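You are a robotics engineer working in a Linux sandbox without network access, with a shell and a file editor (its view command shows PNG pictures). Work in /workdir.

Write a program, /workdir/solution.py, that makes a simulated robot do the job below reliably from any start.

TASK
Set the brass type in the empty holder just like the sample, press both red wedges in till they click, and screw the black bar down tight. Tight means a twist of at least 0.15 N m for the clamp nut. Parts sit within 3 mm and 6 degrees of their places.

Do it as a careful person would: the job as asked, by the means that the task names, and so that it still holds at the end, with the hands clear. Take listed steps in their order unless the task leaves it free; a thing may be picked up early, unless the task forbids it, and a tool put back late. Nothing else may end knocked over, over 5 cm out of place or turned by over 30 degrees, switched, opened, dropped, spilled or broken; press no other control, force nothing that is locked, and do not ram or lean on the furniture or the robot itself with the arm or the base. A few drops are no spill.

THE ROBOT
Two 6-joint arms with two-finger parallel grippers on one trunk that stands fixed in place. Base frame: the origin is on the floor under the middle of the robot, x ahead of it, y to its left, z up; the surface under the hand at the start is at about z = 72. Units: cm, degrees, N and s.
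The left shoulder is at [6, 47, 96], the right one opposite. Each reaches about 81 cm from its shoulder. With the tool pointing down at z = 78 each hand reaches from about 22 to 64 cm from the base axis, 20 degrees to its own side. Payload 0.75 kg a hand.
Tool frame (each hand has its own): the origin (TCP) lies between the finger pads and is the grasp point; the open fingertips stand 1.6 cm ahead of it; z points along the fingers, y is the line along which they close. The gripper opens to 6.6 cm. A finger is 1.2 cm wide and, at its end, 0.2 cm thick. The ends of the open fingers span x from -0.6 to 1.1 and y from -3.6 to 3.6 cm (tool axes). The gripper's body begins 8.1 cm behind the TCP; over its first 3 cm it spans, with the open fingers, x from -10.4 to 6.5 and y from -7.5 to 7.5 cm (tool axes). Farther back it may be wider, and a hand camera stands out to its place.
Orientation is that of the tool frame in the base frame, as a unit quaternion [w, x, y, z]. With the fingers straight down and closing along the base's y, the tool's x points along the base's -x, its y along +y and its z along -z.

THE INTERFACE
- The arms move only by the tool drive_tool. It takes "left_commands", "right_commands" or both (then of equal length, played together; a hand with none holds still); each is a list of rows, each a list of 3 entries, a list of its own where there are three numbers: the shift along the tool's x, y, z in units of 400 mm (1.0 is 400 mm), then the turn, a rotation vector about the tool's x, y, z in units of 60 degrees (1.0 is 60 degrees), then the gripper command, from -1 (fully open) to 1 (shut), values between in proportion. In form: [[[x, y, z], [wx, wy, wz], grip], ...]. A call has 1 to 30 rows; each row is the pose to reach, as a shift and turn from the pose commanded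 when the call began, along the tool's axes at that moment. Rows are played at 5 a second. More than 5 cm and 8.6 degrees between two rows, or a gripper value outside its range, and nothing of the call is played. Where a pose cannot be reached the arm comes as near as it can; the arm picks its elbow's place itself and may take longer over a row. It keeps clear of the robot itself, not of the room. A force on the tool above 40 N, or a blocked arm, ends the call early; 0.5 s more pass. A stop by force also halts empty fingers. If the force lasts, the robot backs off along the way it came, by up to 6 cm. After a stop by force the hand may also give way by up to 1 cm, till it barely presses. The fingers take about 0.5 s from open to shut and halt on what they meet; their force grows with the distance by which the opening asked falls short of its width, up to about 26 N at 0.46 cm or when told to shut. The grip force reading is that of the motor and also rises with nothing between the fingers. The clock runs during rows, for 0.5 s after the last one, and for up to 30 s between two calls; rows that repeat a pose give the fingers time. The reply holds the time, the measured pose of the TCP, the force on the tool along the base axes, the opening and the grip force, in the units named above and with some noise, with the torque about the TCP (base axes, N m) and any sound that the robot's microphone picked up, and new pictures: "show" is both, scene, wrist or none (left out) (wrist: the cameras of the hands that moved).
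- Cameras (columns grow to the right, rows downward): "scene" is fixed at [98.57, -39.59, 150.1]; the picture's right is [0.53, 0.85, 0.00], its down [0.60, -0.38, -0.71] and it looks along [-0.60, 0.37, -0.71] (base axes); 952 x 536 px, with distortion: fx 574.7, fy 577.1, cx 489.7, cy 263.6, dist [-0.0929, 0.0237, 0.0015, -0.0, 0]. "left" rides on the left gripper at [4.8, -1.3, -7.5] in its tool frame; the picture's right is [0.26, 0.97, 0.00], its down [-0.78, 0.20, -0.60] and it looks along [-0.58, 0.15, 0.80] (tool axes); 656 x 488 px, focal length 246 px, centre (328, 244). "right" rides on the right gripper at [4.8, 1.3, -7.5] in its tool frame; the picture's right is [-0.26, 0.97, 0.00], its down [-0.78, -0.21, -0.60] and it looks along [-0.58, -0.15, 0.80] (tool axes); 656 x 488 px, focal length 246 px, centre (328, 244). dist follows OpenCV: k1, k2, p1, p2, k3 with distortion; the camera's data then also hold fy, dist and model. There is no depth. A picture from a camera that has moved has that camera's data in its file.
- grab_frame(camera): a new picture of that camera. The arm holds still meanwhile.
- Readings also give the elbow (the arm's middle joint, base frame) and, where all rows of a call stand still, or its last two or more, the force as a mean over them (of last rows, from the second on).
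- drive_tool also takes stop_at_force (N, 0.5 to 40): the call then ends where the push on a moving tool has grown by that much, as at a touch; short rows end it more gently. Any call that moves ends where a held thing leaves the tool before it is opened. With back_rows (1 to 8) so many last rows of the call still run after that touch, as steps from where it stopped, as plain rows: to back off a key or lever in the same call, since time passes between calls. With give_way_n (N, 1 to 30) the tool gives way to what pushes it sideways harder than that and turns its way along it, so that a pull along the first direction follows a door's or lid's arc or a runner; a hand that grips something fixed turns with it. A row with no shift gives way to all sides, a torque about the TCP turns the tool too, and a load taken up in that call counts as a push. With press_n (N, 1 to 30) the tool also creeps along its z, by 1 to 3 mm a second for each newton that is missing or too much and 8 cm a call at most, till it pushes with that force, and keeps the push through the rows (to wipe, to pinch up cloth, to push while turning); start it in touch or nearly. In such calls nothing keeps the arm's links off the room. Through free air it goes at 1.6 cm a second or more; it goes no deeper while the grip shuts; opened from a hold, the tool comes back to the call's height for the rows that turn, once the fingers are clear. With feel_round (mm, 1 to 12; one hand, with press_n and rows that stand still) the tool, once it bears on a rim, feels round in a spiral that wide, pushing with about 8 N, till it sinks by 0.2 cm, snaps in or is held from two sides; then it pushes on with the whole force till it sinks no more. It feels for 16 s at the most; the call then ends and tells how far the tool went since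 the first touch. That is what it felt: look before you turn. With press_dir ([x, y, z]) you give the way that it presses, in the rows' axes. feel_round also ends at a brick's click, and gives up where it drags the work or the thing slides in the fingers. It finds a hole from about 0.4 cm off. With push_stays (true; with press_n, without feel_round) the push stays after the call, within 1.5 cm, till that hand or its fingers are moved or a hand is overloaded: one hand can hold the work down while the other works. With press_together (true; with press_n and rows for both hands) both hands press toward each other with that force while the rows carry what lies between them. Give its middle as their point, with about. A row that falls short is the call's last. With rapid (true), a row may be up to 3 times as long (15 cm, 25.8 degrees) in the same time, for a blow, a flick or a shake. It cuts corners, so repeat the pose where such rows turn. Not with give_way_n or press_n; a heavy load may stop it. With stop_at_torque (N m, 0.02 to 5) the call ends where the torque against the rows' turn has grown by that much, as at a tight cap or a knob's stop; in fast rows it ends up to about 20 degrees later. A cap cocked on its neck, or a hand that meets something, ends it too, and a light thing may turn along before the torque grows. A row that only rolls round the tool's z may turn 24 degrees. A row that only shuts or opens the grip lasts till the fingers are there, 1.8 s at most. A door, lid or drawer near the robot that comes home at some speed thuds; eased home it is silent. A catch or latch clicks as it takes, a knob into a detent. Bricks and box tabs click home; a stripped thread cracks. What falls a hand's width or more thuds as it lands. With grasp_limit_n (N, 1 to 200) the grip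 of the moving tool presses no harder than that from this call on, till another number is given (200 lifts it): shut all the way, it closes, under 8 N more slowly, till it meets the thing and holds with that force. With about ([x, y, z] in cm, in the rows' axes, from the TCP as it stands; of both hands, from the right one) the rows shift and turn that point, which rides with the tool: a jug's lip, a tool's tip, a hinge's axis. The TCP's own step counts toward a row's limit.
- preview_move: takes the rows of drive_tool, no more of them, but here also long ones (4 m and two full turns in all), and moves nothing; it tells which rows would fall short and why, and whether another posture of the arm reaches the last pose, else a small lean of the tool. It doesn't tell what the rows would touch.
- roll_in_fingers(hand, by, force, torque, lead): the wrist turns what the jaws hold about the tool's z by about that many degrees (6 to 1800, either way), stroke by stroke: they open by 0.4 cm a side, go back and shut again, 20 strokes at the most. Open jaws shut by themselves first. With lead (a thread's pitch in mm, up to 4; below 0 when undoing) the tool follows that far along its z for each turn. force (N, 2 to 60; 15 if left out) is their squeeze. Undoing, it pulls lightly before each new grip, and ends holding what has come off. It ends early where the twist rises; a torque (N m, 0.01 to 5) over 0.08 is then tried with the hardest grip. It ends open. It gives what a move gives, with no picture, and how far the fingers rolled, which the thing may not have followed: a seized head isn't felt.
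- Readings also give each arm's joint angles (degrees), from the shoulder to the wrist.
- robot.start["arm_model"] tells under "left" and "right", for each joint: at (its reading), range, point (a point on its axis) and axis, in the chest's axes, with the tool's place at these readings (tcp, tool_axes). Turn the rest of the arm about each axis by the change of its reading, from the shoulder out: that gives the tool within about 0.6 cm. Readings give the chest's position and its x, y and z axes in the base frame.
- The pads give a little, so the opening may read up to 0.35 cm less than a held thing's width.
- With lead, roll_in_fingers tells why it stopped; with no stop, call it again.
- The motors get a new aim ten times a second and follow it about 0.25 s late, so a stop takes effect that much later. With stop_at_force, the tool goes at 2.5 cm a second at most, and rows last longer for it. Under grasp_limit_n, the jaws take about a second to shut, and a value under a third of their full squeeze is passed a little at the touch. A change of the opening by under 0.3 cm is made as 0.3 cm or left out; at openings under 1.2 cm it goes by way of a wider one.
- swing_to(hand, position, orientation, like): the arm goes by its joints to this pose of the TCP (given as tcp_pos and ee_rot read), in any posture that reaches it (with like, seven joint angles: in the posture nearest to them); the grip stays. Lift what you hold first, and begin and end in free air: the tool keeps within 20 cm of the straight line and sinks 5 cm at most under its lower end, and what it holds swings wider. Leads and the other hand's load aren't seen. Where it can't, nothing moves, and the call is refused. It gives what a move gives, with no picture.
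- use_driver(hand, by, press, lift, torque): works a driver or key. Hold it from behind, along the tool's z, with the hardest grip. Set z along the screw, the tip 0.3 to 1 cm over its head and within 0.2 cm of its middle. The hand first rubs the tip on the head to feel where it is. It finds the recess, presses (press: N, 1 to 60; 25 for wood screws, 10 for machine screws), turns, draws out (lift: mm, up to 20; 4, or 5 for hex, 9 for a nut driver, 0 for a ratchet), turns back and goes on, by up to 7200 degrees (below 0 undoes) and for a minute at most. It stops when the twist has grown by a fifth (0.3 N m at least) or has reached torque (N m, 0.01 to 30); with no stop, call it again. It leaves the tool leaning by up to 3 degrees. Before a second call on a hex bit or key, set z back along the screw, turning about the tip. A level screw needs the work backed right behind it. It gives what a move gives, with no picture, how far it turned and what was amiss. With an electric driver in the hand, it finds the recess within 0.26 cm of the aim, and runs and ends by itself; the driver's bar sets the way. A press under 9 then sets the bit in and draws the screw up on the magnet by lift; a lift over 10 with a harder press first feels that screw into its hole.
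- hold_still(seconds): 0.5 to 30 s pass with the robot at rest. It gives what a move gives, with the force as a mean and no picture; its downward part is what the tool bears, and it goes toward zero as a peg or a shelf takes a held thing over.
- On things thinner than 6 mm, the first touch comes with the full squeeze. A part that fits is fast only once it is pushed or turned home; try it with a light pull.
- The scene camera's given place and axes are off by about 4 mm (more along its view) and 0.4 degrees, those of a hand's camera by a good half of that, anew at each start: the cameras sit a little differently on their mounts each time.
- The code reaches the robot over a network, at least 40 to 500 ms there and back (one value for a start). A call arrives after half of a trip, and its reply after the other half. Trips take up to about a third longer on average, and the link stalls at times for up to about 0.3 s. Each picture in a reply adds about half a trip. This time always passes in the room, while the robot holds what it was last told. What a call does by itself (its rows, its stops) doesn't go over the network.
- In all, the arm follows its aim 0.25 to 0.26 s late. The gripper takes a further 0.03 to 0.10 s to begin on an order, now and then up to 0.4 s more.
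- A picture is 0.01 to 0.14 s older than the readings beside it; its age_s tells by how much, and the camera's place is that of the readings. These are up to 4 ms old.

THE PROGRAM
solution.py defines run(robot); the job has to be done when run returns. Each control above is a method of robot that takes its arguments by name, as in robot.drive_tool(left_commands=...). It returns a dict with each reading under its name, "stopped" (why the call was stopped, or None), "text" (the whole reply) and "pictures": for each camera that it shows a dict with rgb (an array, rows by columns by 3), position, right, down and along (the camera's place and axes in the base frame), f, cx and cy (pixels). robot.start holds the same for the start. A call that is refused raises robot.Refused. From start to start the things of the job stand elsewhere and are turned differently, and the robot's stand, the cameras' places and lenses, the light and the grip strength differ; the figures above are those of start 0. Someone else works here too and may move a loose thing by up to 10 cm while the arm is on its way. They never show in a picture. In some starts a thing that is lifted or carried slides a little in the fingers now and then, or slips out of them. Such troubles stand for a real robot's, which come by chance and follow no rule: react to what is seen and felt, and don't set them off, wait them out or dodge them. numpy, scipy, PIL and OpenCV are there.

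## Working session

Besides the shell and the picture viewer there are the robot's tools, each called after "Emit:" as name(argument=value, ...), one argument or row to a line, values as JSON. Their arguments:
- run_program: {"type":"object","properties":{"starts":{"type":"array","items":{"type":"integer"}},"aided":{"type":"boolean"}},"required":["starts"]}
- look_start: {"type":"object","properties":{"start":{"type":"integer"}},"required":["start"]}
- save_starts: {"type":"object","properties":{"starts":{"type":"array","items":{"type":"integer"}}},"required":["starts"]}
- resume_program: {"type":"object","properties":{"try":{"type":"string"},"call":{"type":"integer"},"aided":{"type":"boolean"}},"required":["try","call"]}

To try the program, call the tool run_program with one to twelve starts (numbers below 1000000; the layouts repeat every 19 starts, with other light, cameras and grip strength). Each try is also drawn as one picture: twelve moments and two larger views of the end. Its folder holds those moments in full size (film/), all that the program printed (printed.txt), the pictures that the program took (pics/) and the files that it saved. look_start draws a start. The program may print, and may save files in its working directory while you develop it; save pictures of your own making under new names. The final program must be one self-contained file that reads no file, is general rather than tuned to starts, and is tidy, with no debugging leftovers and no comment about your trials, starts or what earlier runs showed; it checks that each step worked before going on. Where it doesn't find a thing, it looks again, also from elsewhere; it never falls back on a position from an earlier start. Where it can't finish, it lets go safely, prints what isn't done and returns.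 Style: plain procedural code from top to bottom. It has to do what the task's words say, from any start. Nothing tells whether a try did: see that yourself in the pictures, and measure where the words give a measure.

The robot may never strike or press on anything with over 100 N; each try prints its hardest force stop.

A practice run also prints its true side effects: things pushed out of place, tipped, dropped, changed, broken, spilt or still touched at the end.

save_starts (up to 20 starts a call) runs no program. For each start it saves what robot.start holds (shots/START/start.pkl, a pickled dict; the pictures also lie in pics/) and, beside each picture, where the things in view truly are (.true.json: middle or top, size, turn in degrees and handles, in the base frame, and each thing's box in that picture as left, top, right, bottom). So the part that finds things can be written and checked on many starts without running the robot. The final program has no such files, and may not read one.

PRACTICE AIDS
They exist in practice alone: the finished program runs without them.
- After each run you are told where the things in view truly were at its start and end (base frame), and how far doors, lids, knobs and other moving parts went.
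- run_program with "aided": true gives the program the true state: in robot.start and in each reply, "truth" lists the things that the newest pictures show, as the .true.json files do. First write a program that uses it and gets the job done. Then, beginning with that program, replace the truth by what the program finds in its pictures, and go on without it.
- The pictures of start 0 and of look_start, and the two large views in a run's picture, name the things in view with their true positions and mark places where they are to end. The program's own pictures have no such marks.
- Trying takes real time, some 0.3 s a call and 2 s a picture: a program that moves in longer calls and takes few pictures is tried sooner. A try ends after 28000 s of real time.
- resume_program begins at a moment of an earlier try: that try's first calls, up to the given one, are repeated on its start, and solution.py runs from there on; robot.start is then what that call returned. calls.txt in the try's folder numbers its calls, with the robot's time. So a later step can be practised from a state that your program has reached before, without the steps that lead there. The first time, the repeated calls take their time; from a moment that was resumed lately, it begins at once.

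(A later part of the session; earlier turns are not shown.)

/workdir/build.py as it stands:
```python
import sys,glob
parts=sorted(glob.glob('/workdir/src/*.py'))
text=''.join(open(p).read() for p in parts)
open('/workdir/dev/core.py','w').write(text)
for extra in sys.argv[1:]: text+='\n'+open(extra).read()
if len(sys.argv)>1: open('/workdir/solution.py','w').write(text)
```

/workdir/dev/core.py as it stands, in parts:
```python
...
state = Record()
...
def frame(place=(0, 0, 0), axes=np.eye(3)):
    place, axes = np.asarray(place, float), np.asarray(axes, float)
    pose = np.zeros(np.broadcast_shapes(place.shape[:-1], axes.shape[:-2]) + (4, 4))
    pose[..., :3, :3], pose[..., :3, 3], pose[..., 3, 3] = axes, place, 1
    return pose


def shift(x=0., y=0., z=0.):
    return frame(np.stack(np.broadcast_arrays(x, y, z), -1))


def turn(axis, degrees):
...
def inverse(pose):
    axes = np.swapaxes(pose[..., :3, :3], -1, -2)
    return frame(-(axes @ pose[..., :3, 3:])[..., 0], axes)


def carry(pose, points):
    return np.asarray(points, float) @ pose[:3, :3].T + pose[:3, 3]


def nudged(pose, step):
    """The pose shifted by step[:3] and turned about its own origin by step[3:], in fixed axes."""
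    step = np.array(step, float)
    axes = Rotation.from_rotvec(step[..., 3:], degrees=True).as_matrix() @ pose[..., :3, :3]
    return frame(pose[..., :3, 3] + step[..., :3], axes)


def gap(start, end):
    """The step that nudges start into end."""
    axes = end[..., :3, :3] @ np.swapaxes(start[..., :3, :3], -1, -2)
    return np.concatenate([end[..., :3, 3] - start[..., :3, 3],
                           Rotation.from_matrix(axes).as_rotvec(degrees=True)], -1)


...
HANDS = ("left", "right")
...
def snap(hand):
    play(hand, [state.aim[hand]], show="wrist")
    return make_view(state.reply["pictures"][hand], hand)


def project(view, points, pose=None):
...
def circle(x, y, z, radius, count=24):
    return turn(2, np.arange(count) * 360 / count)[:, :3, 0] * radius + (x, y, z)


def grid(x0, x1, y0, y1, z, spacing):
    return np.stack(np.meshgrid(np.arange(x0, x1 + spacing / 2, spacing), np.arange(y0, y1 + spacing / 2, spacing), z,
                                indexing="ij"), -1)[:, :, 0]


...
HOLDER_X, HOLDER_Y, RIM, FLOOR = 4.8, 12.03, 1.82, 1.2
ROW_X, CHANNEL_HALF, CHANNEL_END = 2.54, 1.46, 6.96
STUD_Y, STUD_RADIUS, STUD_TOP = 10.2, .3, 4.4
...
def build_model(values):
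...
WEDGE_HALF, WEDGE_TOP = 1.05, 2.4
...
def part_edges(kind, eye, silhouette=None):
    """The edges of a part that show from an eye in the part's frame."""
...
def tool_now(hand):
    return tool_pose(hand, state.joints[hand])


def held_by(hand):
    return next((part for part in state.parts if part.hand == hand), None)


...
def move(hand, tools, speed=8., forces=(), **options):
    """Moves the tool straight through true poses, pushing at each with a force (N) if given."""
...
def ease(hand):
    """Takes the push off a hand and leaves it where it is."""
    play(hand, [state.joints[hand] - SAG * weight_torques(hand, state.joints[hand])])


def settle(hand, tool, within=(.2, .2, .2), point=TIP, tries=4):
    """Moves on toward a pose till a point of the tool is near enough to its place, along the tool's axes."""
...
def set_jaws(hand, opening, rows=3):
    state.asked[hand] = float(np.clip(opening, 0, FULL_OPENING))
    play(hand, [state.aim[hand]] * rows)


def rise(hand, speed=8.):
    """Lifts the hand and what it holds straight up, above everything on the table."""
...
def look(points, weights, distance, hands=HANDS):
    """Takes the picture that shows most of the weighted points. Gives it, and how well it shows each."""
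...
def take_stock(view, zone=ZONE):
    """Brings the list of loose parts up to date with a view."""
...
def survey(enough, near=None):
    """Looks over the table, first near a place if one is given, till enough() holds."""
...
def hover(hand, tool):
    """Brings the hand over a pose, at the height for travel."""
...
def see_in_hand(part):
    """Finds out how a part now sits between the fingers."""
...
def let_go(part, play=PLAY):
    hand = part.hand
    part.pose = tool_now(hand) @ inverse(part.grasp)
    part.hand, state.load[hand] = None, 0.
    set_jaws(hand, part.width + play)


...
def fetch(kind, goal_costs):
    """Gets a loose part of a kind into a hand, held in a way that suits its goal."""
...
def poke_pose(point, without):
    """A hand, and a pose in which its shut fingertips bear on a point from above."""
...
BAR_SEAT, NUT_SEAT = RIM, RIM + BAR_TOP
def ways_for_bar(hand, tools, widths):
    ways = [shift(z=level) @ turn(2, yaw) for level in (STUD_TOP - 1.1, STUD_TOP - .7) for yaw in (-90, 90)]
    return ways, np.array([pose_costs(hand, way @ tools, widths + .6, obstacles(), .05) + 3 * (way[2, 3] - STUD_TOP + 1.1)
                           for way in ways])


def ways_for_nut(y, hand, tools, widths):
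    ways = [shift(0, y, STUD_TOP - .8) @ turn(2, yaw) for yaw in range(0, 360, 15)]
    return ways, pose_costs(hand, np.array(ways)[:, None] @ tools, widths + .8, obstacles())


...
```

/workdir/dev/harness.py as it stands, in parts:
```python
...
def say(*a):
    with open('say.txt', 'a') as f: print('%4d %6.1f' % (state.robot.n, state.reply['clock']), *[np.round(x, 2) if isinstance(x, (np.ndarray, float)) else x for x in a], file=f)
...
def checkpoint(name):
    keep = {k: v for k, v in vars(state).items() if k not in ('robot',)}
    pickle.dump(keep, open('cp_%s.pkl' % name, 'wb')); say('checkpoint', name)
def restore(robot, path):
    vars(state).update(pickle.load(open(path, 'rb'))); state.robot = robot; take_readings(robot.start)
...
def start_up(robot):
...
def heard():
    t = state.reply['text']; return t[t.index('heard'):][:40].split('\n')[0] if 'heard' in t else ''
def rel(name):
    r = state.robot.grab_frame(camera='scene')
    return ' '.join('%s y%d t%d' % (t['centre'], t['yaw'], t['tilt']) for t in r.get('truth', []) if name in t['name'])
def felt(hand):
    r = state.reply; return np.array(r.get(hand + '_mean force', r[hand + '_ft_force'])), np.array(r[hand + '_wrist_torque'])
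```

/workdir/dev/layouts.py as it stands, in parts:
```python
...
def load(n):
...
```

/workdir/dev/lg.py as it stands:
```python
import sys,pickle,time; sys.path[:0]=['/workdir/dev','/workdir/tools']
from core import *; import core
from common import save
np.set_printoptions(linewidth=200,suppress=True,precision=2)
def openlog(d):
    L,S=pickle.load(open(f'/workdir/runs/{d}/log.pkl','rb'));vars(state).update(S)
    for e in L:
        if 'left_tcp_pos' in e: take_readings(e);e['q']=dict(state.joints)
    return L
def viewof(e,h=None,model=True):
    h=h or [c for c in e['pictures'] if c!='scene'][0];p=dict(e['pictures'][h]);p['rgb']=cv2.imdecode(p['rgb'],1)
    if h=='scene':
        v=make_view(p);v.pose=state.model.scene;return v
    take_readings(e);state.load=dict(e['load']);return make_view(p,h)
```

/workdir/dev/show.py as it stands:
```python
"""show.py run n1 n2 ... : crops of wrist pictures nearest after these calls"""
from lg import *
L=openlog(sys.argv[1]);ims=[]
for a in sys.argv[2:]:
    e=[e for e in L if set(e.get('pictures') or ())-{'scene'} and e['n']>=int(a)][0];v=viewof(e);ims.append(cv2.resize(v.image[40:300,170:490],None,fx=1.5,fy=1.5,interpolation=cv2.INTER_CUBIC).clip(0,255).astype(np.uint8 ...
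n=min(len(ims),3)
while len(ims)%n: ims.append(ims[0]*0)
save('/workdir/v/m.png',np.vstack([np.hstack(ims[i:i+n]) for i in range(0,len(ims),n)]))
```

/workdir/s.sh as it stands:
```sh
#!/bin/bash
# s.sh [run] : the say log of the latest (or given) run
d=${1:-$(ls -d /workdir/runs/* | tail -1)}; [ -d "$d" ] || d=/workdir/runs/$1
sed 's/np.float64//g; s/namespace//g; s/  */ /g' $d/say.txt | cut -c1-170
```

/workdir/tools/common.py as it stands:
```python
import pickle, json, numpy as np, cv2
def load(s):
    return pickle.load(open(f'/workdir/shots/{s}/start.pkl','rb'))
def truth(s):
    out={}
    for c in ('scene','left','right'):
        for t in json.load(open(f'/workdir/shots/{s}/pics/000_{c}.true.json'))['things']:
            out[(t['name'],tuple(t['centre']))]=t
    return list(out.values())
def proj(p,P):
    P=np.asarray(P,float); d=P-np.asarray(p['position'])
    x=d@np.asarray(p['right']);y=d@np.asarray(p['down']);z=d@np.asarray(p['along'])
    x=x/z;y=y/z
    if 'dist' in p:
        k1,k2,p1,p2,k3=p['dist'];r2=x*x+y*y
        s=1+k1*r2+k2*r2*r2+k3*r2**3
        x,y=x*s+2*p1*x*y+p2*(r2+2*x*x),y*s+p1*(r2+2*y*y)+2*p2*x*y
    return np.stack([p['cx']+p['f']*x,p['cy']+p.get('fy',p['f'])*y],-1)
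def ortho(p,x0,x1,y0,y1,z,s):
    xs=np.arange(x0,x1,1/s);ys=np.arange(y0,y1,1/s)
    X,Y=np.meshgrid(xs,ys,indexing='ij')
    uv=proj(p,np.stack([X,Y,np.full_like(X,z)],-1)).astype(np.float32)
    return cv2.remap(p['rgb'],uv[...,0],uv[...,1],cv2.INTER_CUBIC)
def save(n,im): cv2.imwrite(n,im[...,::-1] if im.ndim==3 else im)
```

View /workdir/v/m.png

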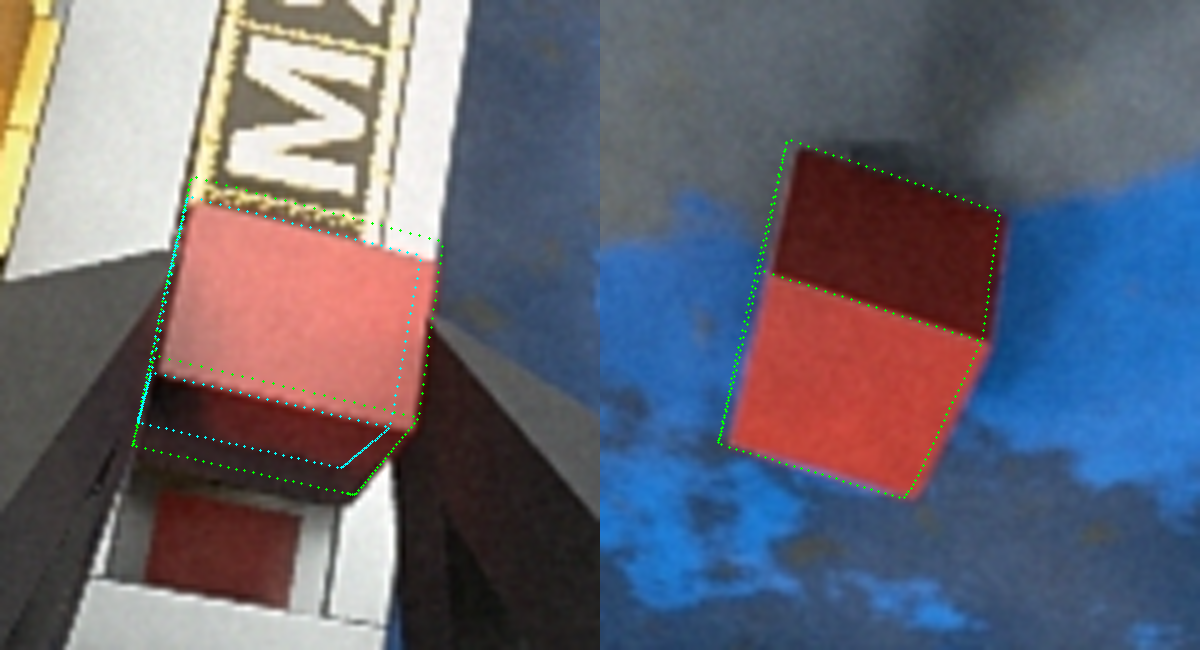

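View /workdir/start0/pics/000_right.png

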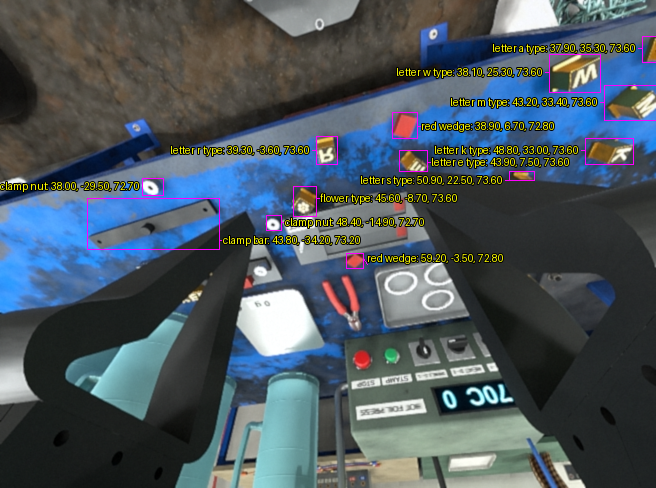

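```bash
cd /workdir; cat > dev/t23.py <<'E'
from lg import *
L=openlog('016_start0');print(L[44-1]['text'][:900].replace('\n',' | '))
import glob
for f in sorted(glob.glob('runs/00*/log.pkl')):
    try: L=pickle.load(open(f,'rb'))
    except Exception: continue
    L=L[0] if isinstance(L,tuple) else L
    for e in L:
        if isinstance(e,dict) and 'heard' in e.get('text',''): print(f,e['text'][e['text'].find('heard'):][:80].replace('\n',' | '))
E
python dev/t23.py; python dev/show.py 016_start0 20 32 52
```

```text
clock: 591.4 | left_tcp_pos: [49.75, 5.37, 76.98] | left_ee_rot: [0.153, 0.023, 0.981, -0.114] | left_ft_force: [1.2, 0.0, 17.9] | left_mean force: [1.6, -0.44, 18.06] | left_wrist_torque: [-0.15, 0.03, 0.05] | left_width: 0.0 | left_grasp_force: 20.3 | left_joint angles: [44.3, 50.5, 0.0, 69.4, -3.6, 38.2, 44.0] | left_elbow: [25.3, 28.18, 110.49] | right_tcp_pos: [28.58, -42.91, 110.54] | right_ee_rot: [0.087, -0.085, 0.993, 0.007] | right_ft_force: [-0.1, 0.2, 0.0] | right_mean force: [0.34, 0.37, 0.02] | right_wrist_torque: [0.0, 0.0, -0.01] | right_width: 6.59 | right_grasp_force: 0.0 | right_joint angles: [10.3, -30.4, 0.0, 110.2, -0.1, 90.2, 0.4] | right_elbow: [-3.89, -48.82, 124.91] | left joints allow a turn about the tool's z of: [220.0, -130.0] | chest position: [-0.02, -0.0, 96.02] | chest axes: [[1.0, 0.0, 0.0003], [0.0, 1.0, 0.0001], [-0.0003, -0.0001, 1.0]]
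runs/004_start0/log.pkl heard: thud, thud, thud | stops so far: 5, the hardest at 52 N
```

View /workdir/v/m.png

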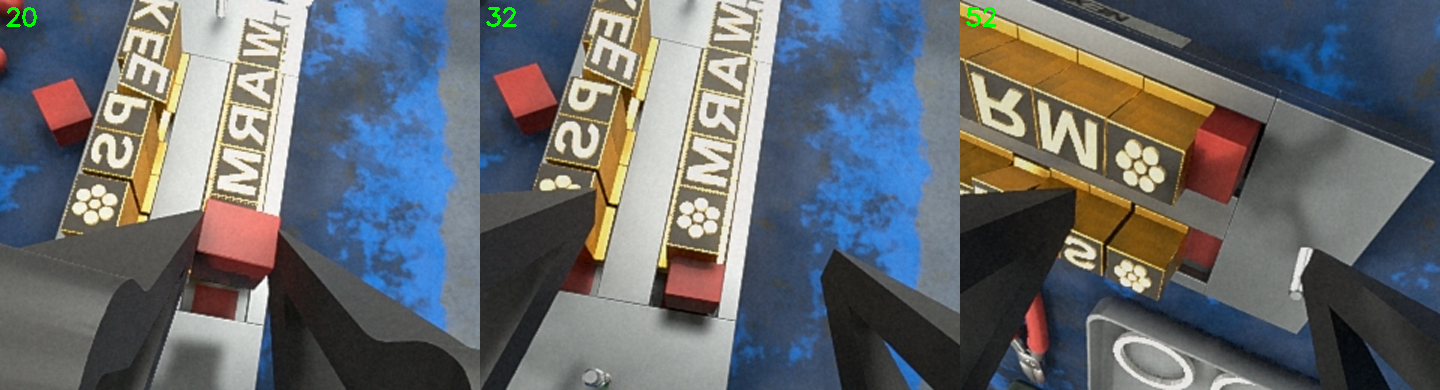

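```bash
cd /workdir; cat > dev/e6.py <<'E'
def main(robot):
    restore(robot, '/workdir/runs/016_start0/cp_wedge.pkl')
    part = held_by('left'); hand = 'left'; x = -ROW_X
    goal = shift(x, 6.13, FLOOR) @ turn(1, -3) @ turn(2, -90)
    err = lambda: gap(goal, tool_now(hand) @ inverse(part.grasp))
    base = inverse(part.grasp)[:3, 3]
    for z in (2.5, 1., .7, .5, .35, .2, .1, 0):
        tool = shift(z=z) @ goal @ part.grasp
        move(hand, [tool], 4.); settle(hand, tool, (.3, .07, .3), base, 3); h = heard(); say(z, err(), h, *felt(hand), rel('wedge')[30:])
    for f in (3, 6, 10, 15, 20, 25):
        move(hand, [goal @ part.grasp], 6., [(0, 0, -f)], rest=3); h = heard(); say(f, err(), h, *felt(hand), rel('wedge')[30:])
        if h: break
    ease(hand); move(hand, [goal @ part.grasp], 6., [(0, 0, 5)], rest=3); say('pull', err(), heard(), *felt(hand), rel('wedge')[30:])
    move(hand, [goal @ part.grasp])
    ease(hand); let_go(part); rise(hand); part.placed = True; part.pose = shift(x, 6.05, FLOOR) @ turn(2, 90)
    set_jaws(hand, 6.6); snap(hand); say(rel('wedge'))
    checkpoint('press')
E
python build.py dev/harness.py dev/e6.py
```

```text
(no output)
```

Emit:
resume_program(
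  try="016_start0",
  call=274,
  aided=true,
)

```text
start 0: the program ran to its end; ended at 605 s after 43 calls; force stops 0; side effects: none; picture: runs/017_start0/film.png
truly, at the start (base frame, cm): letter k type middle [48.8, 33.0, 73.6], turned 175.0 degrees; letter e type middle [43.9, 7.5, 73.6], turned -46.0 degrees; letter e type middle [57.2, 16.9, 73.6], turned -118.0 degrees; letter p type middle [40.0, 40.9, 73.6], turned -3.0 degrees; letter s type middle [50.9, 22.5, 73.6], turned -107.0 degrees; flower type middle [59.9, 33.1, 73.6], turned -96.0 degrees; letter w type middle [38.1, 25.3, 73.6], turned -77.0 degrees; letter a type middle [37.9, 35.3, 73.6], turned -175.0 degrees; letter r type middle [39.3, -3.6, 73.6], turned -93.0 degrees; letter m type middle [43.2, 33.4, 73.6], turned 43.0 degrees; flower type middle [45.6, -8.7, 73.6], turned -139.0 degrees; clamp bar middle [43.8, -34.2, 73.2], turned -87.0 degrees; red wedge middle [59.2, -3.5, 72.8], turned 127.0 degrees; clamp nut middle [48.4, -14.9, 72.7], turned 118.0 degrees; red wedge middle [38.9, 6.7, 72.8], turned -28.0 degrees; clamp nut middle [38.0, -29.5, 72.7], turned -86.0 degrees
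truly, at the end (base frame, cm): letter k type middle [55.0, -6.9, 74.8], turned -90.0 degrees; letter e type middle [54.9, -3.2, 75.2], turned -90.0 degrees; letter e type middle [55.0, -5.0, 74.9], turned -90.0 degrees; letter p type middle [55.0, -1.3, 74.9], turned -90.0 degrees; letter s type middle [55.0, 0.6, 74.8], turned -90.0 degrees; flower type middle [55.1, 3.1, 74.9], turned -89.0 degrees; letter w type middle [49.9, -6.6, 74.8], turned -90.0 degrees; letter a type middle [50.0, -4.1, 74.8], turned -90.0 degrees; letter r type middle [50.0, -1.8, 74.8], turned -90.0 degrees; letter m type middle [49.9, 0.5, 74.8], turned -90.0 degrees; flower type middle [50.0, 2.9, 74.9], turned -90.0 degrees; clamp bar middle [43.8, -34.2, 73.2], turned -87.0 degrees; red wedge middle [59.2, -3.5, 72.8], turned 127.0 degrees; clamp nut middle [48.4, -14.9, 72.7], turned 118.0 degrees; red wedge middle [50.0, 5.1, 74.5], turned 91.0 degrees; clamp nut middle [38.0, -29.5, 72.7], turned -86.0 degrees
```

```bash
cd /workdir; ./s.sh
```

```text
 2 565.1 2.5 [-0.04 0.16 2.45 0.16 -0.4 -0.04] [-2.8 1.2 0.9] [0. 0. 0.04] 9.8, 5.4, 77.1] y90 t3
 4 566.9 1.0 [ 0.05 0.14 0.84 0.38 -0.05 0.09] [-2.4 0.8 0.6] [ 0.02 -0.05 0.06] 9.9, 5.4, 75.5] y90 t2
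 8 570.8 0.7 [ 0.01 -0.08 0.74 -0.26 -0.11 -0.01] [ 0.5 -0.4 -1.5] [0.03 0.03 0. ] 9.9, 5.2, 75.4] y90 t2
 10 572.2 0.5 [ 0.02 0.04 0.44 0.19 -0.08 -0.12] [-3.2 1.3 1.1] [-0.02 -0.03 0.01] 9.9, 5.3, 75.1] y89 t2
 15 577.3 0.35 [-0.11 -0.03 0.27 0.22 -0.03 -0.17] [ 3.7 -3.2 -2.3] [-0.03 -0.01 -0.01] 9.8, 5.2, 74.9] y89 t2
 17 578.7 0.2 [-0.05 -0.04 0.25 -0.3 -0.27 -0.35] [-2.4 0.6 2. ] [ 0.04 -0.01 0.09] 9.8, 5.2, 74.9] y89 t2
 19 580.1 0.1 [ 0. -0.06 0.16 -0.12 -0.1 -0.28] [-2.9 -0.4 0.9] [-0.04 0. -0.04] 9.9, 5.2, 74.8] y89 t2
 21 581.6 0 [ 0.05 -0.09 0.17 -0.25 0. 0.09] [ 1.3 -0.1 5.2] [ 0.18 -0.13 0.02] 9.9, 5.1, 74.8] y90 t2
 23 583.4 3 [ 0.07 -0.07 0.14 -0.19 -0.35 -0.03] [ 1.5 -1.72 7.22] [ 0.18 -0.19 -0.05] 9.9, 5.1, 74.8] y90 t3
 25 585.4 6 [ 0.07 -0.06 0.15 -0.14 -0.43 -0.11] [ 2.21 -2.91 7.53] [ 0.19 -0.16 -0.08] 9.9, 5.1, 74.8] y90 t3
 27 587.5 10 [ 0.06 -0.04 0.15 0.01 -0.42 -0.15] [ 3.15 -3.67 10.09] [ 0.19 -0.22 -0.16] 9.9, 5.1, 74.8] y89 t3
 29 589.8 15 [ 0.07 -0.04 0.12 0.07 -0.47 -0.01] [ 2.5 -3.48 15.18] [ 0.21 -0.29 -0.06] 9.9, 5.1, 74.8] y90 t3
 31 592.2 20 [ 0.07 -0.03 0.11 0.21 -0.54 -0.05] [ 4.19 -5.63 17.13] [ 0.13 -0.22 -0.04] 9.9, 5.1, 74.8] y90 t3
 33 594.6 25 [ 0.07 -0.02 0.11 0.31 -0.53 -0.08] [ 6.01 -6.58 19.89] [ 0.23 -0.4 -0.15] 9.9, 5.1, 74.8] y90 t3
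 36 597.5 pull [ 0.27 -0.22 0.52 -0.56 -0.39 0.1 ] [ 0.5 -0.54 -1.67] [-0.01 0. -0.02] 0.1, 5.0, 75.2] y90 t3
 43 605.0 [59.2, -3.5, 72.8] y127 t90 [50.0, 5.1, 74.5] y91 t0
 43 605.0 checkpoint press
```

```bash
cd /workdir; cat > dev/e6.py <<'E'
def main(robot):
    restore(robot, '/workdir/runs/017_start0/cp_press.pkl')
    part = [p for p in state.parts if p.kind == 'wedge' and p.placed][0]; part.pose = shift(-ROW_X, 6.13, FLOOR) @ turn(2, 90)
    hand, tool = poke_pose(carry(part.pose, (0, 0, WEDGE_TOP)), part); state.asked[hand] = 0
    say('poke', hand, np.degrees(np.arccos(-tool[2, 2])))
    hover(hand, tool); move(hand, [shift(z=1) @ tool]); settle(hand, shift(z=1) @ tool)
    for f in (0, 3, 6, 9, 12, 15, 20, 25, 30):
        move(hand, [tool], 6., [(0, 0, -f)], rest=3); h = heard(); say(f, gap(tool, tool_now(hand)), h, *felt(hand), rel('wedge')[30:])
        if h: break
    rise(hand); set_jaws(hand, 6.6); snap(hand); say(rel('wedge'))
    checkpoint('wedges')
E
python build.py dev/harness.py dev/e6.py; tail -2 runs/017_start0/calls.txt | cut -c1-100
```

```text
316 605.0 s drive_tool
317 605.2 s grab_frame
```

Emit:
resume_program(
  try="017_start0",
  call=317,
  aided=true,
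)

```text
start 0: the program ran to its end; ended at 627 s after 18 calls; force stops 0; side effects: none; picture: runs/018_start0/film.png
truly, at the start (base frame, cm): letter k type middle [48.8, 33.0, 73.6], turned 175.0 degrees; letter e type middle [43.9, 7.5, 73.6], turned -46.0 degrees; letter e type middle [57.2, 16.9, 73.6], turned -118.0 degrees; letter p type middle [40.0, 40.9, 73.6], turned -3.0 degrees; letter s type middle [50.9, 22.5, 73.6], turned -107.0 degrees; flower type middle [59.9, 33.1, 73.6], turned -96.0 degrees; letter w type middle [38.1, 25.3, 73.6], turned -77.0 degrees; letter a type middle [37.9, 35.3, 73.6], turned -175.0 degrees; letter r type middle [39.3, -3.6, 73.6], turned -93.0 degrees; letter m type middle [43.2, 33.4, 73.6], turned 43.0 degrees; flower type middle [45.6, -8.7, 73.6], turned -139.0 degrees; clamp bar middle [43.8, -34.2, 73.2], turned -87.0 degrees; red wedge middle [59.2, -3.5, 72.8], turned 127.0 degrees; clamp nut middle [48.4, -14.9, 72.7], turned 118.0 degrees; red wedge middle [38.9, 6.7, 72.8], turned -28.0 degrees; clamp nut middle [38.0, -29.5, 72.7], turned -86.0 degrees
truly, at the end (base frame, cm): letter k type middle [55.0, -6.9, 74.8], turned -90.0 degrees; letter e type middle [54.9, -3.2, 75.2], turned -90.0 degrees; letter e type middle [55.0, -5.0, 74.9], turned -90.0 degrees; letter p type middle [55.0, -1.3, 74.9], turned -90.0 degrees; letter s type middle [55.0, 0.6, 74.8], turned -90.0 degrees; flower type middle [55.1, 3.1, 74.9], turned -89.0 degrees; letter w type middle [49.9, -6.6, 74.8], turned -90.0 degrees; letter a type middle [50.0, -4.1, 74.8], turned -90.0 degrees; letter r type middle [50.0, -1.8, 74.8], turned -90.0 degrees; letter m type middle [49.9, 0.5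, 74.8], turned -90.0 degrees; flower type middle [50.0, 2.9, 74.9], turned -90.0 degrees; clamp bar middle [43.8, -34.2, 73.2], turned -87.0 degrees; red wedge middle [59.2, -3.5, 72.8], turned 127.0 degrees; clamp nut middle [48.4, -14.9, 72.7], turned 118.0 degrees; red wedge middle [50.0, 5.1, 74.4], turned 91.0 degrees; clamp nut middle [38.0, -29.5, 72.7], turned -86.0 degrees
```

```bash
cd /workdir; ./s.sh
```

```text
 0 605.2 poke left 22.5
 4 612.6 0 [-0.08 0.02 0.03 0.04 0.15 0.05] [-1.06 0.86 1.93] [-0.02 -0.01 0.02] 0.0, 5.1, 74.5] y91 t1
 6 614.4 3 [-0.04 0.02 0.01 -0.1 -0.01 0.03] [-0.54 0. 5.41] [-0.05 0.04 -0.01] 0.0, 5.1, 74.5] y91 t0
 8 616.2 6 [-0.04 0.07 -0.01 0.05 -0.16 -0.12] [ 0.06 -0.72 10.17] [-0.08 0.02 0.01] 0.0, 5.1, 74.5] y91 t2
 10 618.3 9 [-0.15 0.09 -0.04 0.1 0.2 -0. ] [-1.31 0.48 10.35] [-0.01 0.1 0.01] 9.9, 5.1, 74.5] y91 t4
 12 620.3 12 [-0.18 0.07 -0.05 0.06 0.41 0.1 ] [-1.77 0.72 12.97] [-0.08 0.07 0.03] 9.9, 5.1, 74.5] y91 t5
 14 622.5 15 [-0.07 0.1 -0.12 -0.09 0.19 0.11] heard: snap [ 1.49 -1.69 14.46] [-0.07 0.1 0.03] 0.0, 5.1, 74.4] y91 t1
 18 626.9 [59.2, -3.5, 72.8] y127 t90 [50.0, 5.1, 74.4] y91 t0
 18 626.9 checkpoint wedges
```

```bash
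cd /workdir
cat > dev/e7.py <<'E'
def count(kind): return sum(p.kind == kind for p in state.parts)
def thread_on(part, goal, name):
    hand = part.hand
    top = shift(z=STUD_TOP - goal[2, 3]) @ goal
    err = lambda: gap(top, tool_now(hand) @ inverse(part.grasp))
    above = shift(z=.3) @ top @ part.grasp
    move(hand, [shift(z=1.5) @ above, above]); settle(hand, above, (.1, .1, .1), inverse(part.grasp)[:3, 3]); snap(hand); say('above', err(), rel(name))
    for k in range(6):
        low = shift(z=-.55) @ top
        a = np.arange(1, 13) * np.pi / 6
        steps = np.c_[.12 * k * np.cos(a), .12 * k * np.sin(a), 0 * a, 0 * a, 0 * a, .6 * k * np.sin(2 * a) * (name == 'bar')]
        move(hand, (list(nudged(low, steps) @ part.grasp) if k else []) + [low @ part.grasp], 1.5 if k else 4., rest=2); h = heard()
        say('low', k, err(), h, *felt(hand), rel(name))
        if err()[2] < -.35: break
    move(hand, [goal @ part.grasp], 4., rest=2); h = heard(); snap(hand); say('goal', err(), h, *felt(hand), rel(name))
    ease(hand); let_go(part, .8); h = heard(); rise(hand); set_jaws(hand, 6.6); snap(hand); part.placed = True; say('released', h, rel(name))
def main(robot):
    start_up(robot)
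    survey(lambda: count('bar') and count('nut') > 1, np.array([-8, -20, 2.]))
    for hand in HANDS: take_stock(look(grid(0, 0, -10, 10, 2, 2)[0], np.ones(11), 20, [hand])[0])
    checkpoint('survey')
    part = fetch('bar', lambda hand, tools, widths: ways_for_bar(hand, tools, widths)[1].min(0)); hand = part.hand
    ways, costs = ways_for_bar(hand, part.grasp[None], np.array([part.width])); goal = ways[costs.argmin()]
    hover(hand, goal @ part.grasp); see_in_hand(part); checkpoint('bar')
    thread_on(part, goal, 'bar'); part.pose = shift(z=RIM) @ turn(2, 90)
    checkpoint('nuts')
    y = -STUD_Y
    part = fetch('nut', lambda hand, tools, widths: ways_for_nut(y, hand, tools, widths)[1].min(0)); hand = part.hand
    ways, costs = ways_for_nut(y, hand, part.grasp[None], np.array([part.width])); goal = ways[costs.argmin()]
    hover(hand, goal @ part.grasp); see_in_hand(part); checkpoint('nut')
    thread_on(part, goal, 'nut'); part.pose = shift(0, y, NUT_SEAT)
    checkpoint('screw')
E
python build.py dev/harness.py dev/e7.py
```

```text
(no output)
```

Emit:
run_program(
  starts=[1,3],
  aided=true,
)

```text
start 1: the program ran to its end; ended at 202 s after 74 calls; force stops 0; side effects: none; picture: runs/019_start1/film.png
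truly, at the start (base frame, cm): letter k type middle [38.2, 29.0, 73.6], turned 27.0 degrees; letter e type middle [55.3, 38.6, 73.6], turned -100.0 degrees; letter e type middle [42.8, 12.6, 73.6], turned -177.0 degrees; letter p type middle [55.8, 33.7, 73.6], turned 156.0 degrees; letter s type middle [42.9, 27.2, 73.6], turned 11.0 degrees; flower type middle [44.3, 36.4, 73.6], turned 82.0 degrees; letter w type middle [39.0, 2.7, 73.6], turned -70.0 degrees; letter a type middle [47.2, 15.8, 73.6], turned 137.0 degrees; letter r type middle [48.9, 39.0, 73.6], turned 88.0 degrees; letter m type middle [47.7, 27.1, 73.6], turned -2.0 degrees; flower type middle [35.7, 18.2, 73.6], turned 4.0 degrees; clamp bar middle [41.5, -31.4, 73.2], turned -92.0 degrees; red wedge middle [34.5, -11.2, 72.8], turned 21.0 degrees; clamp nut middle [32.1, -4.1, 72.7], turned 33.0 degrees; red wedge middle [37.8, 11.8, 72.8], turned 44.0 degrees; clamp nut middle [36.5, -6.5, 72.7], turned 23.0 degrees
truly, at the end (base frame, cm): letter k type middle [38.2, 29.0, 73.6], turned 27.0 degrees; letter e type middle [55.3, 38.6, 73.6], turned -100.0 degrees; letter e type middle [42.8, 12.6, 73.6], turned -177.0 degrees; letter p type middle [55.8, 33.7, 73.6], turned 156.0 degrees; letter s type middle [42.9, 27.2, 73.6], turned 11.0 degrees; flower type middle [44.3, 36.4, 73.6], turned 82.0 degrees; letter w type middle [39.0, 2.7, 73.6], turned -70.0 degrees; letter a type middle [47.2, 15.8, 73.6], turned 137.0 degrees; letter r type middle [48.9, 39.0, 73.6], turned 88.0 degrees; letter m type middle [47.7, 27.1, 73.6], turned -2.0 degrees; flower type middle [35.7, 18.2, 73.6], turned 4.0 degrees; clamp bar middle [47.3, -0.9, 76.4], turned 89.0 degrees; red wedge middle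 [34.5, -11.2, 72.8], turned 21.0 degrees; clamp nut middle [32.1, -4.1, 72.7], turned 33.0 degrees; red wedge middle [37.8, 11.8, 72.8], turned 44.0 degrees; clamp nut middle [36.5, -6.5, 72.7], turned 23.0 degrees
truly, parts that move: bench scale tare button slides from 0 (shut) to 2 (open) mm: -0 at the start, -0 to -0 on the way, -0 at the end
Traceback (most recent call last):
  File "solution.py", line 1464, in run
    try: main(Spy(robot))
         ~~~~^^^^^^^^^^^^
  File "solution.py", line 1515, in main
    part = fetch('nut', lambda hand, tools, widths: ways_for_nut(y, hand, tools, widths)[1].min(0)); hand = part.hand
  File "solution.py", line 1282, in fetch
    raise Trouble("the " + kind + " could not be picked up")
<run_path>.Trouble: the nut could not be picked up

start 3: the program ran to its end; ended at 190 s after 93 calls; force stops 0; side effects: none; picture: runs/019_start3/film.png
truly, at the start (base frame, cm): letter k type middle [47.2, -6.5, 73.6], turned -32.0 degrees; letter e type middle [45.5, -1.2, 73.6], turned 123.0 degrees; letter e type middle [46.1, 28.8, 73.6], turned -161.0 degrees; letter p type middle [41.9, 22.2, 73.6], turned -179.0 degrees; letter s type middle [50.7, 24.7, 73.6], turned 175.0 degrees; flower type middle [58.2, 16.1, 73.6], turned -18.0 degrees; letter w type middle [57.1, 32.5, 73.6], turned 178.0 degrees; letter a type middle [63.9, 17.3, 73.6], turned -30.0 degrees; letter r type middle [58.9, 21.6, 73.6], turned -71.0 degrees; letter m type middle [48.9, 33.8, 73.6], turned 38.0 degrees; flower type middle [47.4, 6.4, 73.6], turned -66.0 degrees; clamp bar middle [49.6, -33.4, 73.2], turned -87.0 degrees; red wedge middle [57.9, 10.7, 72.8], turned 41.0 degrees; clamp nut middle [45.6, -14.2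, 72.7], turned 94.0 degrees; red wedge middle [45.3, 11.1, 72.8], turned -165.0 degrees; clamp nut middle [44.8, -30.7, 72.7], turned -20.0 degrees
truly, at the end (base frame, cm): letter k type middle [47.2, -6.5, 73.6], turned -32.0 degrees; letter e type middle [45.5, -1.2, 73.6], turned 123.0 degrees; letter e type middle [46.1, 28.8, 73.6], turned -161.0 degrees; letter p type middle [41.9, 22.2, 73.6], turned -179.0 degrees; letter s type middle [50.7, 24.7, 73.6], turned 175.0 degrees; flower type middle [58.2, 16.1, 73.6], turned -18.0 degrees; letter w type middle [57.1, 32.5, 73.6], turned 178.0 degrees; letter a type middle [63.9, 17.3, 73.6], turned -30.0 degrees; letter r type middle [58.9, 21.6, 73.6], turned -71.0 degrees; letter m type middle [48.9, 33.8, 73.6], turned 38.0 degrees; flower type middle [47.4, 6.4, 73.6], turned -66.0 degrees; clamp bar middle [57.5, -6.0, 75.1], turned -90.0 degrees; clamp nut middle [45.6, -14.2, 72.7], turned 94.0 degrees; red wedge middle [45.3, 11.1, 72.8], turned -165.0 degrees; clamp nut middle [58.5, -19.4, 72.7], turned 116.0 degrees; pliers middle [77.2, -13.3, 72.8], turned 5.0 degrees
truly, parts that move: bench scale tare button slides from 0 (shut) to 2 (open) mm: -0 at the start, -0 to -0 on the way, -0 at the end
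```

```bash
cd /workdir; for d in runs/019*; do ./s.sh $d; done
```

```text
 13 38.1 checkpoint survey
 13 38.1 plan bar right 0.88 [ -6.05 -30.44 0. -0.15 0.12 87.59] tilt 15.07 False
 20 57.8 in hand bar 0.47 1.54 [ 0.05 0. -0.01 0.37 0.9 0.79]
 20 57.8 checkpoint bar
 27 67.3 above [-0.1 -0.14 0.14 -0.27 0.28 -0.1 ] [47.2, -1.2, 77.7] y89 t1
 29 69.8 low 0 [ 0.03 0.12 -0.47 0.26 -0.21 0.16] [ 1.43 1.75 -1.24] [-0.16 -0.02 0.03] [47.3, -1.0, 77.1] y89 t4
 32 73.2 goal [ 0.1 0.26 -0.99 0.61 -0.38 -0.02] [-0.47 0.12 -0.79] [-0.11 -0.04 0.02] [47.3, -0.9, 76.6] y89 t8
 38 81.3 released [47.3, -0.9, 76.4] y89 t7
 38 81.3 checkpoint nuts
 38 81.3 plan nut right 0.68 [ -6.38 -40.42 0. -0. -0. -0.06] tilt 7.5 False
 40 91.7 plan nut right 0.71 [ -5.71 -20.13 -0. -0. 0. -0.14] tilt 7.5 False
 42 99.8 plan nut right 0.76 [-15.44 -3.08 -0. 0. 0. -0. ] tilt 7.5 False
 44 106.7 plan nut right 0.76 [-15.27 -3. -0. -0. 0. -4.54] tilt 7.5 False
 46 111.5 plan nut right 0.77 [-15.25 -3.01 -0. 0. 0. 4.27] tilt 7.5 False
 49 124.7 plan nut right 0.77 [-10.74 -5.45 -0. 0.01 -0. -2.69] tilt 7.51 False
 51 129.4 plan nut right 0.76 [-15.35 -2.99 -0. 0. -0.01 1.63] tilt 7.51 False
 54 142.9 plan nut right 0.76 [-15.35 -2.99 -0. 0. -0.01 1.63] tilt 7.51 False
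 56 147.6 plan nut right 0.76 [-15.35 -2.99 -0. 0. -0.01 1.63] tilt 7.51 False
 58 152.4 plan nut right 0.76 [-15.35 -2.99 -0. 0. -0.01 1.63] tilt 7.51 False
 60 157.1 plan nut right 0.76 [-15.35 -2.99 -0. 0. -0.01 1.63] tilt 7.51 False
 62 161.7 plan nut right 0.76 [-15.35 -2.99 -0. 0. -0.01 1.63] tilt 7.51 False
 64 166.2 plan nut right 0.76 [-15.35 -2.99 -0. 0. -0.01 1.63] tilt 7.51 False
 66 170.8 plan nut right 0.77 [-10.74 -5.45 -0. 0.01 -0. -2.69] tilt 7.51 False
 69 183.8 plan nut right 0.77 [-10.74 -5.45 -0. 0.01 -0. -2.69] tilt 7.51 False
 71 188.0 plan nut right 0.76 [-15.33 -3.02 -0. -0. -0.01 0.96] tilt 7.51 False
 11 37.9 checkpoint survey
 11 37.9 plan bar right 1.41 [ -7.84 -27.47 -0.01 -0.1 0.03 93.12] tilt 29.94 False
 20 63.1 in hand bar 0.67 1.54 [ 0.07 -0.04 0.01 0.26 1.46 -0.21]
 20 63.1 checkpoint bar
 27 72.3 above [-0.2 -0.06 0.11 -0.25 0.23 0.31] [57.4, -6.1, 77.7] y-89 t0
 29 74.6 low 0 [ 0.03 0. -0.26 0.02 -0.25 -0.04] [-2.26 -0.91 -0.6 ] [-0.14 0.03 -0.01] [57.6, -6.0, 77.4] y-89 t1
 31 77.4 low 1 [-0.05 0. -0.38 -0.09 -0.07 -0.09] [ 1.06 0.19 -4.59] [ 0.04 -0.04 -0.14] [57.5, -6.0, 77.3] y-90 t2
 34 80.5 goal [-0.04 0.01 -1.03 0.03 -0.06 -0.01] [-1.12 -0.79 -3.72] [-0.05 0.09 -0.07] [57.5, -6.0, 76.6] y-90 t2
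 40 88.0 released [57.5, -6.0, 75.1] y-90 t0
 40 88.0 checkpoint nuts
 40 88.0 plan nut right 1.01 [-12.74 -24.8 -0. 0.01 0. -0.2 ] tilt 14.99 False
 42 94.3 plan nut right 1.0 [-12.85 -24.89 -0. 0.01 0. -4.56] tilt 14.99 False
 44 98.8 plan nut right 1.0 [-12.85 -24.89 -0. 0.01 0. -4.56] tilt 14.99 False
 46 103.4 plan nut right 1.0 [-12.85 -24.89 -0. 0.01 0. -4.56] tilt 14.99 False
 48 107.8 plan nut right 1.0 [-12.85 -24.89 -0. 0.01 0. -4.56] tilt 14.99 False
 50 112.3 plan nut right 1.0 [-12.85 -24.89 -0. 0.01 0. -4.56] tilt 14.99 False
 52 116.8 plan nut right 1.0 [-12.85 -24.89 -0. 0.01 0. -4.56] tilt 14.99 False
 54 121.2 plan nut right 1.0 [-12.85 -24.89 -0. 0.01 0. -4.56] tilt 14.99 False
 56 125.6 plan nut right 1.0 [-12.85 -24.89 -0. 0.01 0. -4.56] tilt 14.99 False
 58 130.0 plan nut right 1.0 [-12.85 -24.89 -0. 0.01 0. -4.56] tilt 14.99 False
 60 134.4 plan nut right 1.0 [-12.85 -24.89 -0. 0.01 0. -4.56] tilt 14.99 False
 67 150.2 in hand nut 0.52 2.04 [-0.29 -0.13 0.4 -0.14 1.57 0.19]
 67 150.2 checkpoint nut
 72 156.1 above [-0.06 -0.01 0.35 -0.07 0.32 -0.04] [45.6, -14.2, 72.7] y94 t0 [56.9, -16.5, 77.7] y75 t1
 74 158.6 low 0 [ 0.15 0.08 -0.33 0.13 -0.33 0.02] [0.29 0.02 2.26] [-0.04 0.03 0.01] [45.6, -14.2, 72.7] y94 t0 [57.1, -16.4, 77.0] y75 t2
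 76 161.3 low 1 [ 0.09 0.08 -0.3 0. -0.23 0.08] [ 2.66 1.68 -0.29] [-0.03 -0.01 0.03] [45.6, -14.2, 72.7] y94 t0 [57.0, -16.4, 77.0] y75 t1
 78 164.7 low 2 [-0.02 0.04 -0.29 0.18 -0.18 -0.09] [ 2.08 1.49 -0.4 ] [-0.04 0.01 0.02] [45.6, -14.2, 72.7] y94 t0 [56.9, -16.4, 77.0] y75 t1
 80 168.6 low 3 [ 0.17 0.01 -0.29 0.12 -0.27 0.12] [2.85 1.56 0.02] [-0.01 0.01 0.02] [45.6, -14.2, 72.7] y94 t0 [57.1, -16.5, 77.0] y75 t1
 82 173.1 low 4 [ 0.3 -0.01 -0.3 0.21 -0.34 0.1 ] [4.17 2.24 0.63] [0. 0.02 0.02] [45.6, -14.2, 72.7] y94 t0 [57.2, -16.5, 77.0] y75 t2
 84 178.2 low 5 [ 0.38 -0.15 -0.28 0.22 -0.46 -0.3 ] [4.54 2.02 0.34] [0. 0.02 0.03] [45.6, -14.2, 72.7] y94 t0 [57.3, -16.6, 77.0] y74 t2
 87 181.4 goal [ 0.35 -0.13 -0.32 0.33 -0.4 -0.29] [ 0.49 -1.12 6.32] [-0.04 0.02 -0.04] [45.6, -14.2, 72.7] y94 t0 [57.2, -16.6, 77.0] y74 t2
 93 188.9 released [45.6, -14.2, 72.7] y94 t0 [58.5, -19.4, 72.7] y116 t0
 93 188.9 checkpoint screw
```

```bash
cd /workdir; cat >> dev/lg.py <<'E'
def overlay(v,kind,poses,c,half=50,k=4):
    x0,y0=np.clip(np.round(c).astype(int)-half,0,np.array(v.image.shape[1::-1])-2*half)
    im=cv2.resize(v.image[y0:y0+2*half,x0:x0+2*half],None,fx=k,fy=k,interpolation=cv2.INTER_CUBIC).clip(0,255).astype(np.uint8)
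    for pose,col in zip(poses,[(0,255,0),(0,255,255),(255,255,0),(255,0,255)]):
        e=part_edges(kind,carry(inverse(pose),v.pose[:3,3]))
        for p in project(v,carry(pose,e[:,:3])): cv2.circle(im,tuple(((p-[x0,y0]+.5)*k).astype(int)),1,col,-1)
    return im
def at(L,n):
    e=[e for e in L if set(e.get('pictures') or ())-{'scene'} and e['n']>=n][0];state.values=e['values'];state.model=build_model(state.values);return viewof(e)
def sheet(ims,n=3,name='m'):
    n=min(len(ims),n)
    while len(ims)%n: ims.append(ims[0]*0)
    save('/workdir/v/%s.png'%name,np.vstack([np.hstack(ims[i:i+n]) for i in range(0,len(ims),n)]))
def cp(run,name): return pickle.load(open(f'/workdir/runs/{run}/cp_{name}.pkl','rb'))
E
cat > dev/t23.py <<'E'
from lg import *
ims=[]
L=openlog('019_start3');p=frame((-12.85,-24.89,0))
v=at(L,44);ims.append(overlay(v,'nut',[],project(v,p[:3,3]+(0,0,.6)),40,5))
part=[p for p in cp('019_start3','nut')['parts'] if p.hand][0]
v=at(L,67);ims.append(overlay(v,'nut',[],project(v,part.pose[:3,3]+(0,0,.6)),50,4))
v=at(L,70);ims.append(overlay(v,'nut',[],project(v,np.array([0,-10.2,5])),50,4))
L=openlog('019_start1');p=frame((-15.35,-2.99,0))
v=at(L,56);ims.append(overlay(v,'nut',[p],project(v,p[:3,3]+(0,0,.6)),40,5))
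part=[p for p in cp('019_start1','bar')['parts'] if p.hand][0]
v=at(L,20);ims.append(overlay(v,'bar',[part.pose],project(v,part.pose[:3,3]+(0,0,1.6)),50,4))
ims.append(cv2.resize(v.image[:400,100:550],(400,400)).astype(np.uint8))
sheet(ims)
E
python dev/t23.py
```

```text
(no output)
```

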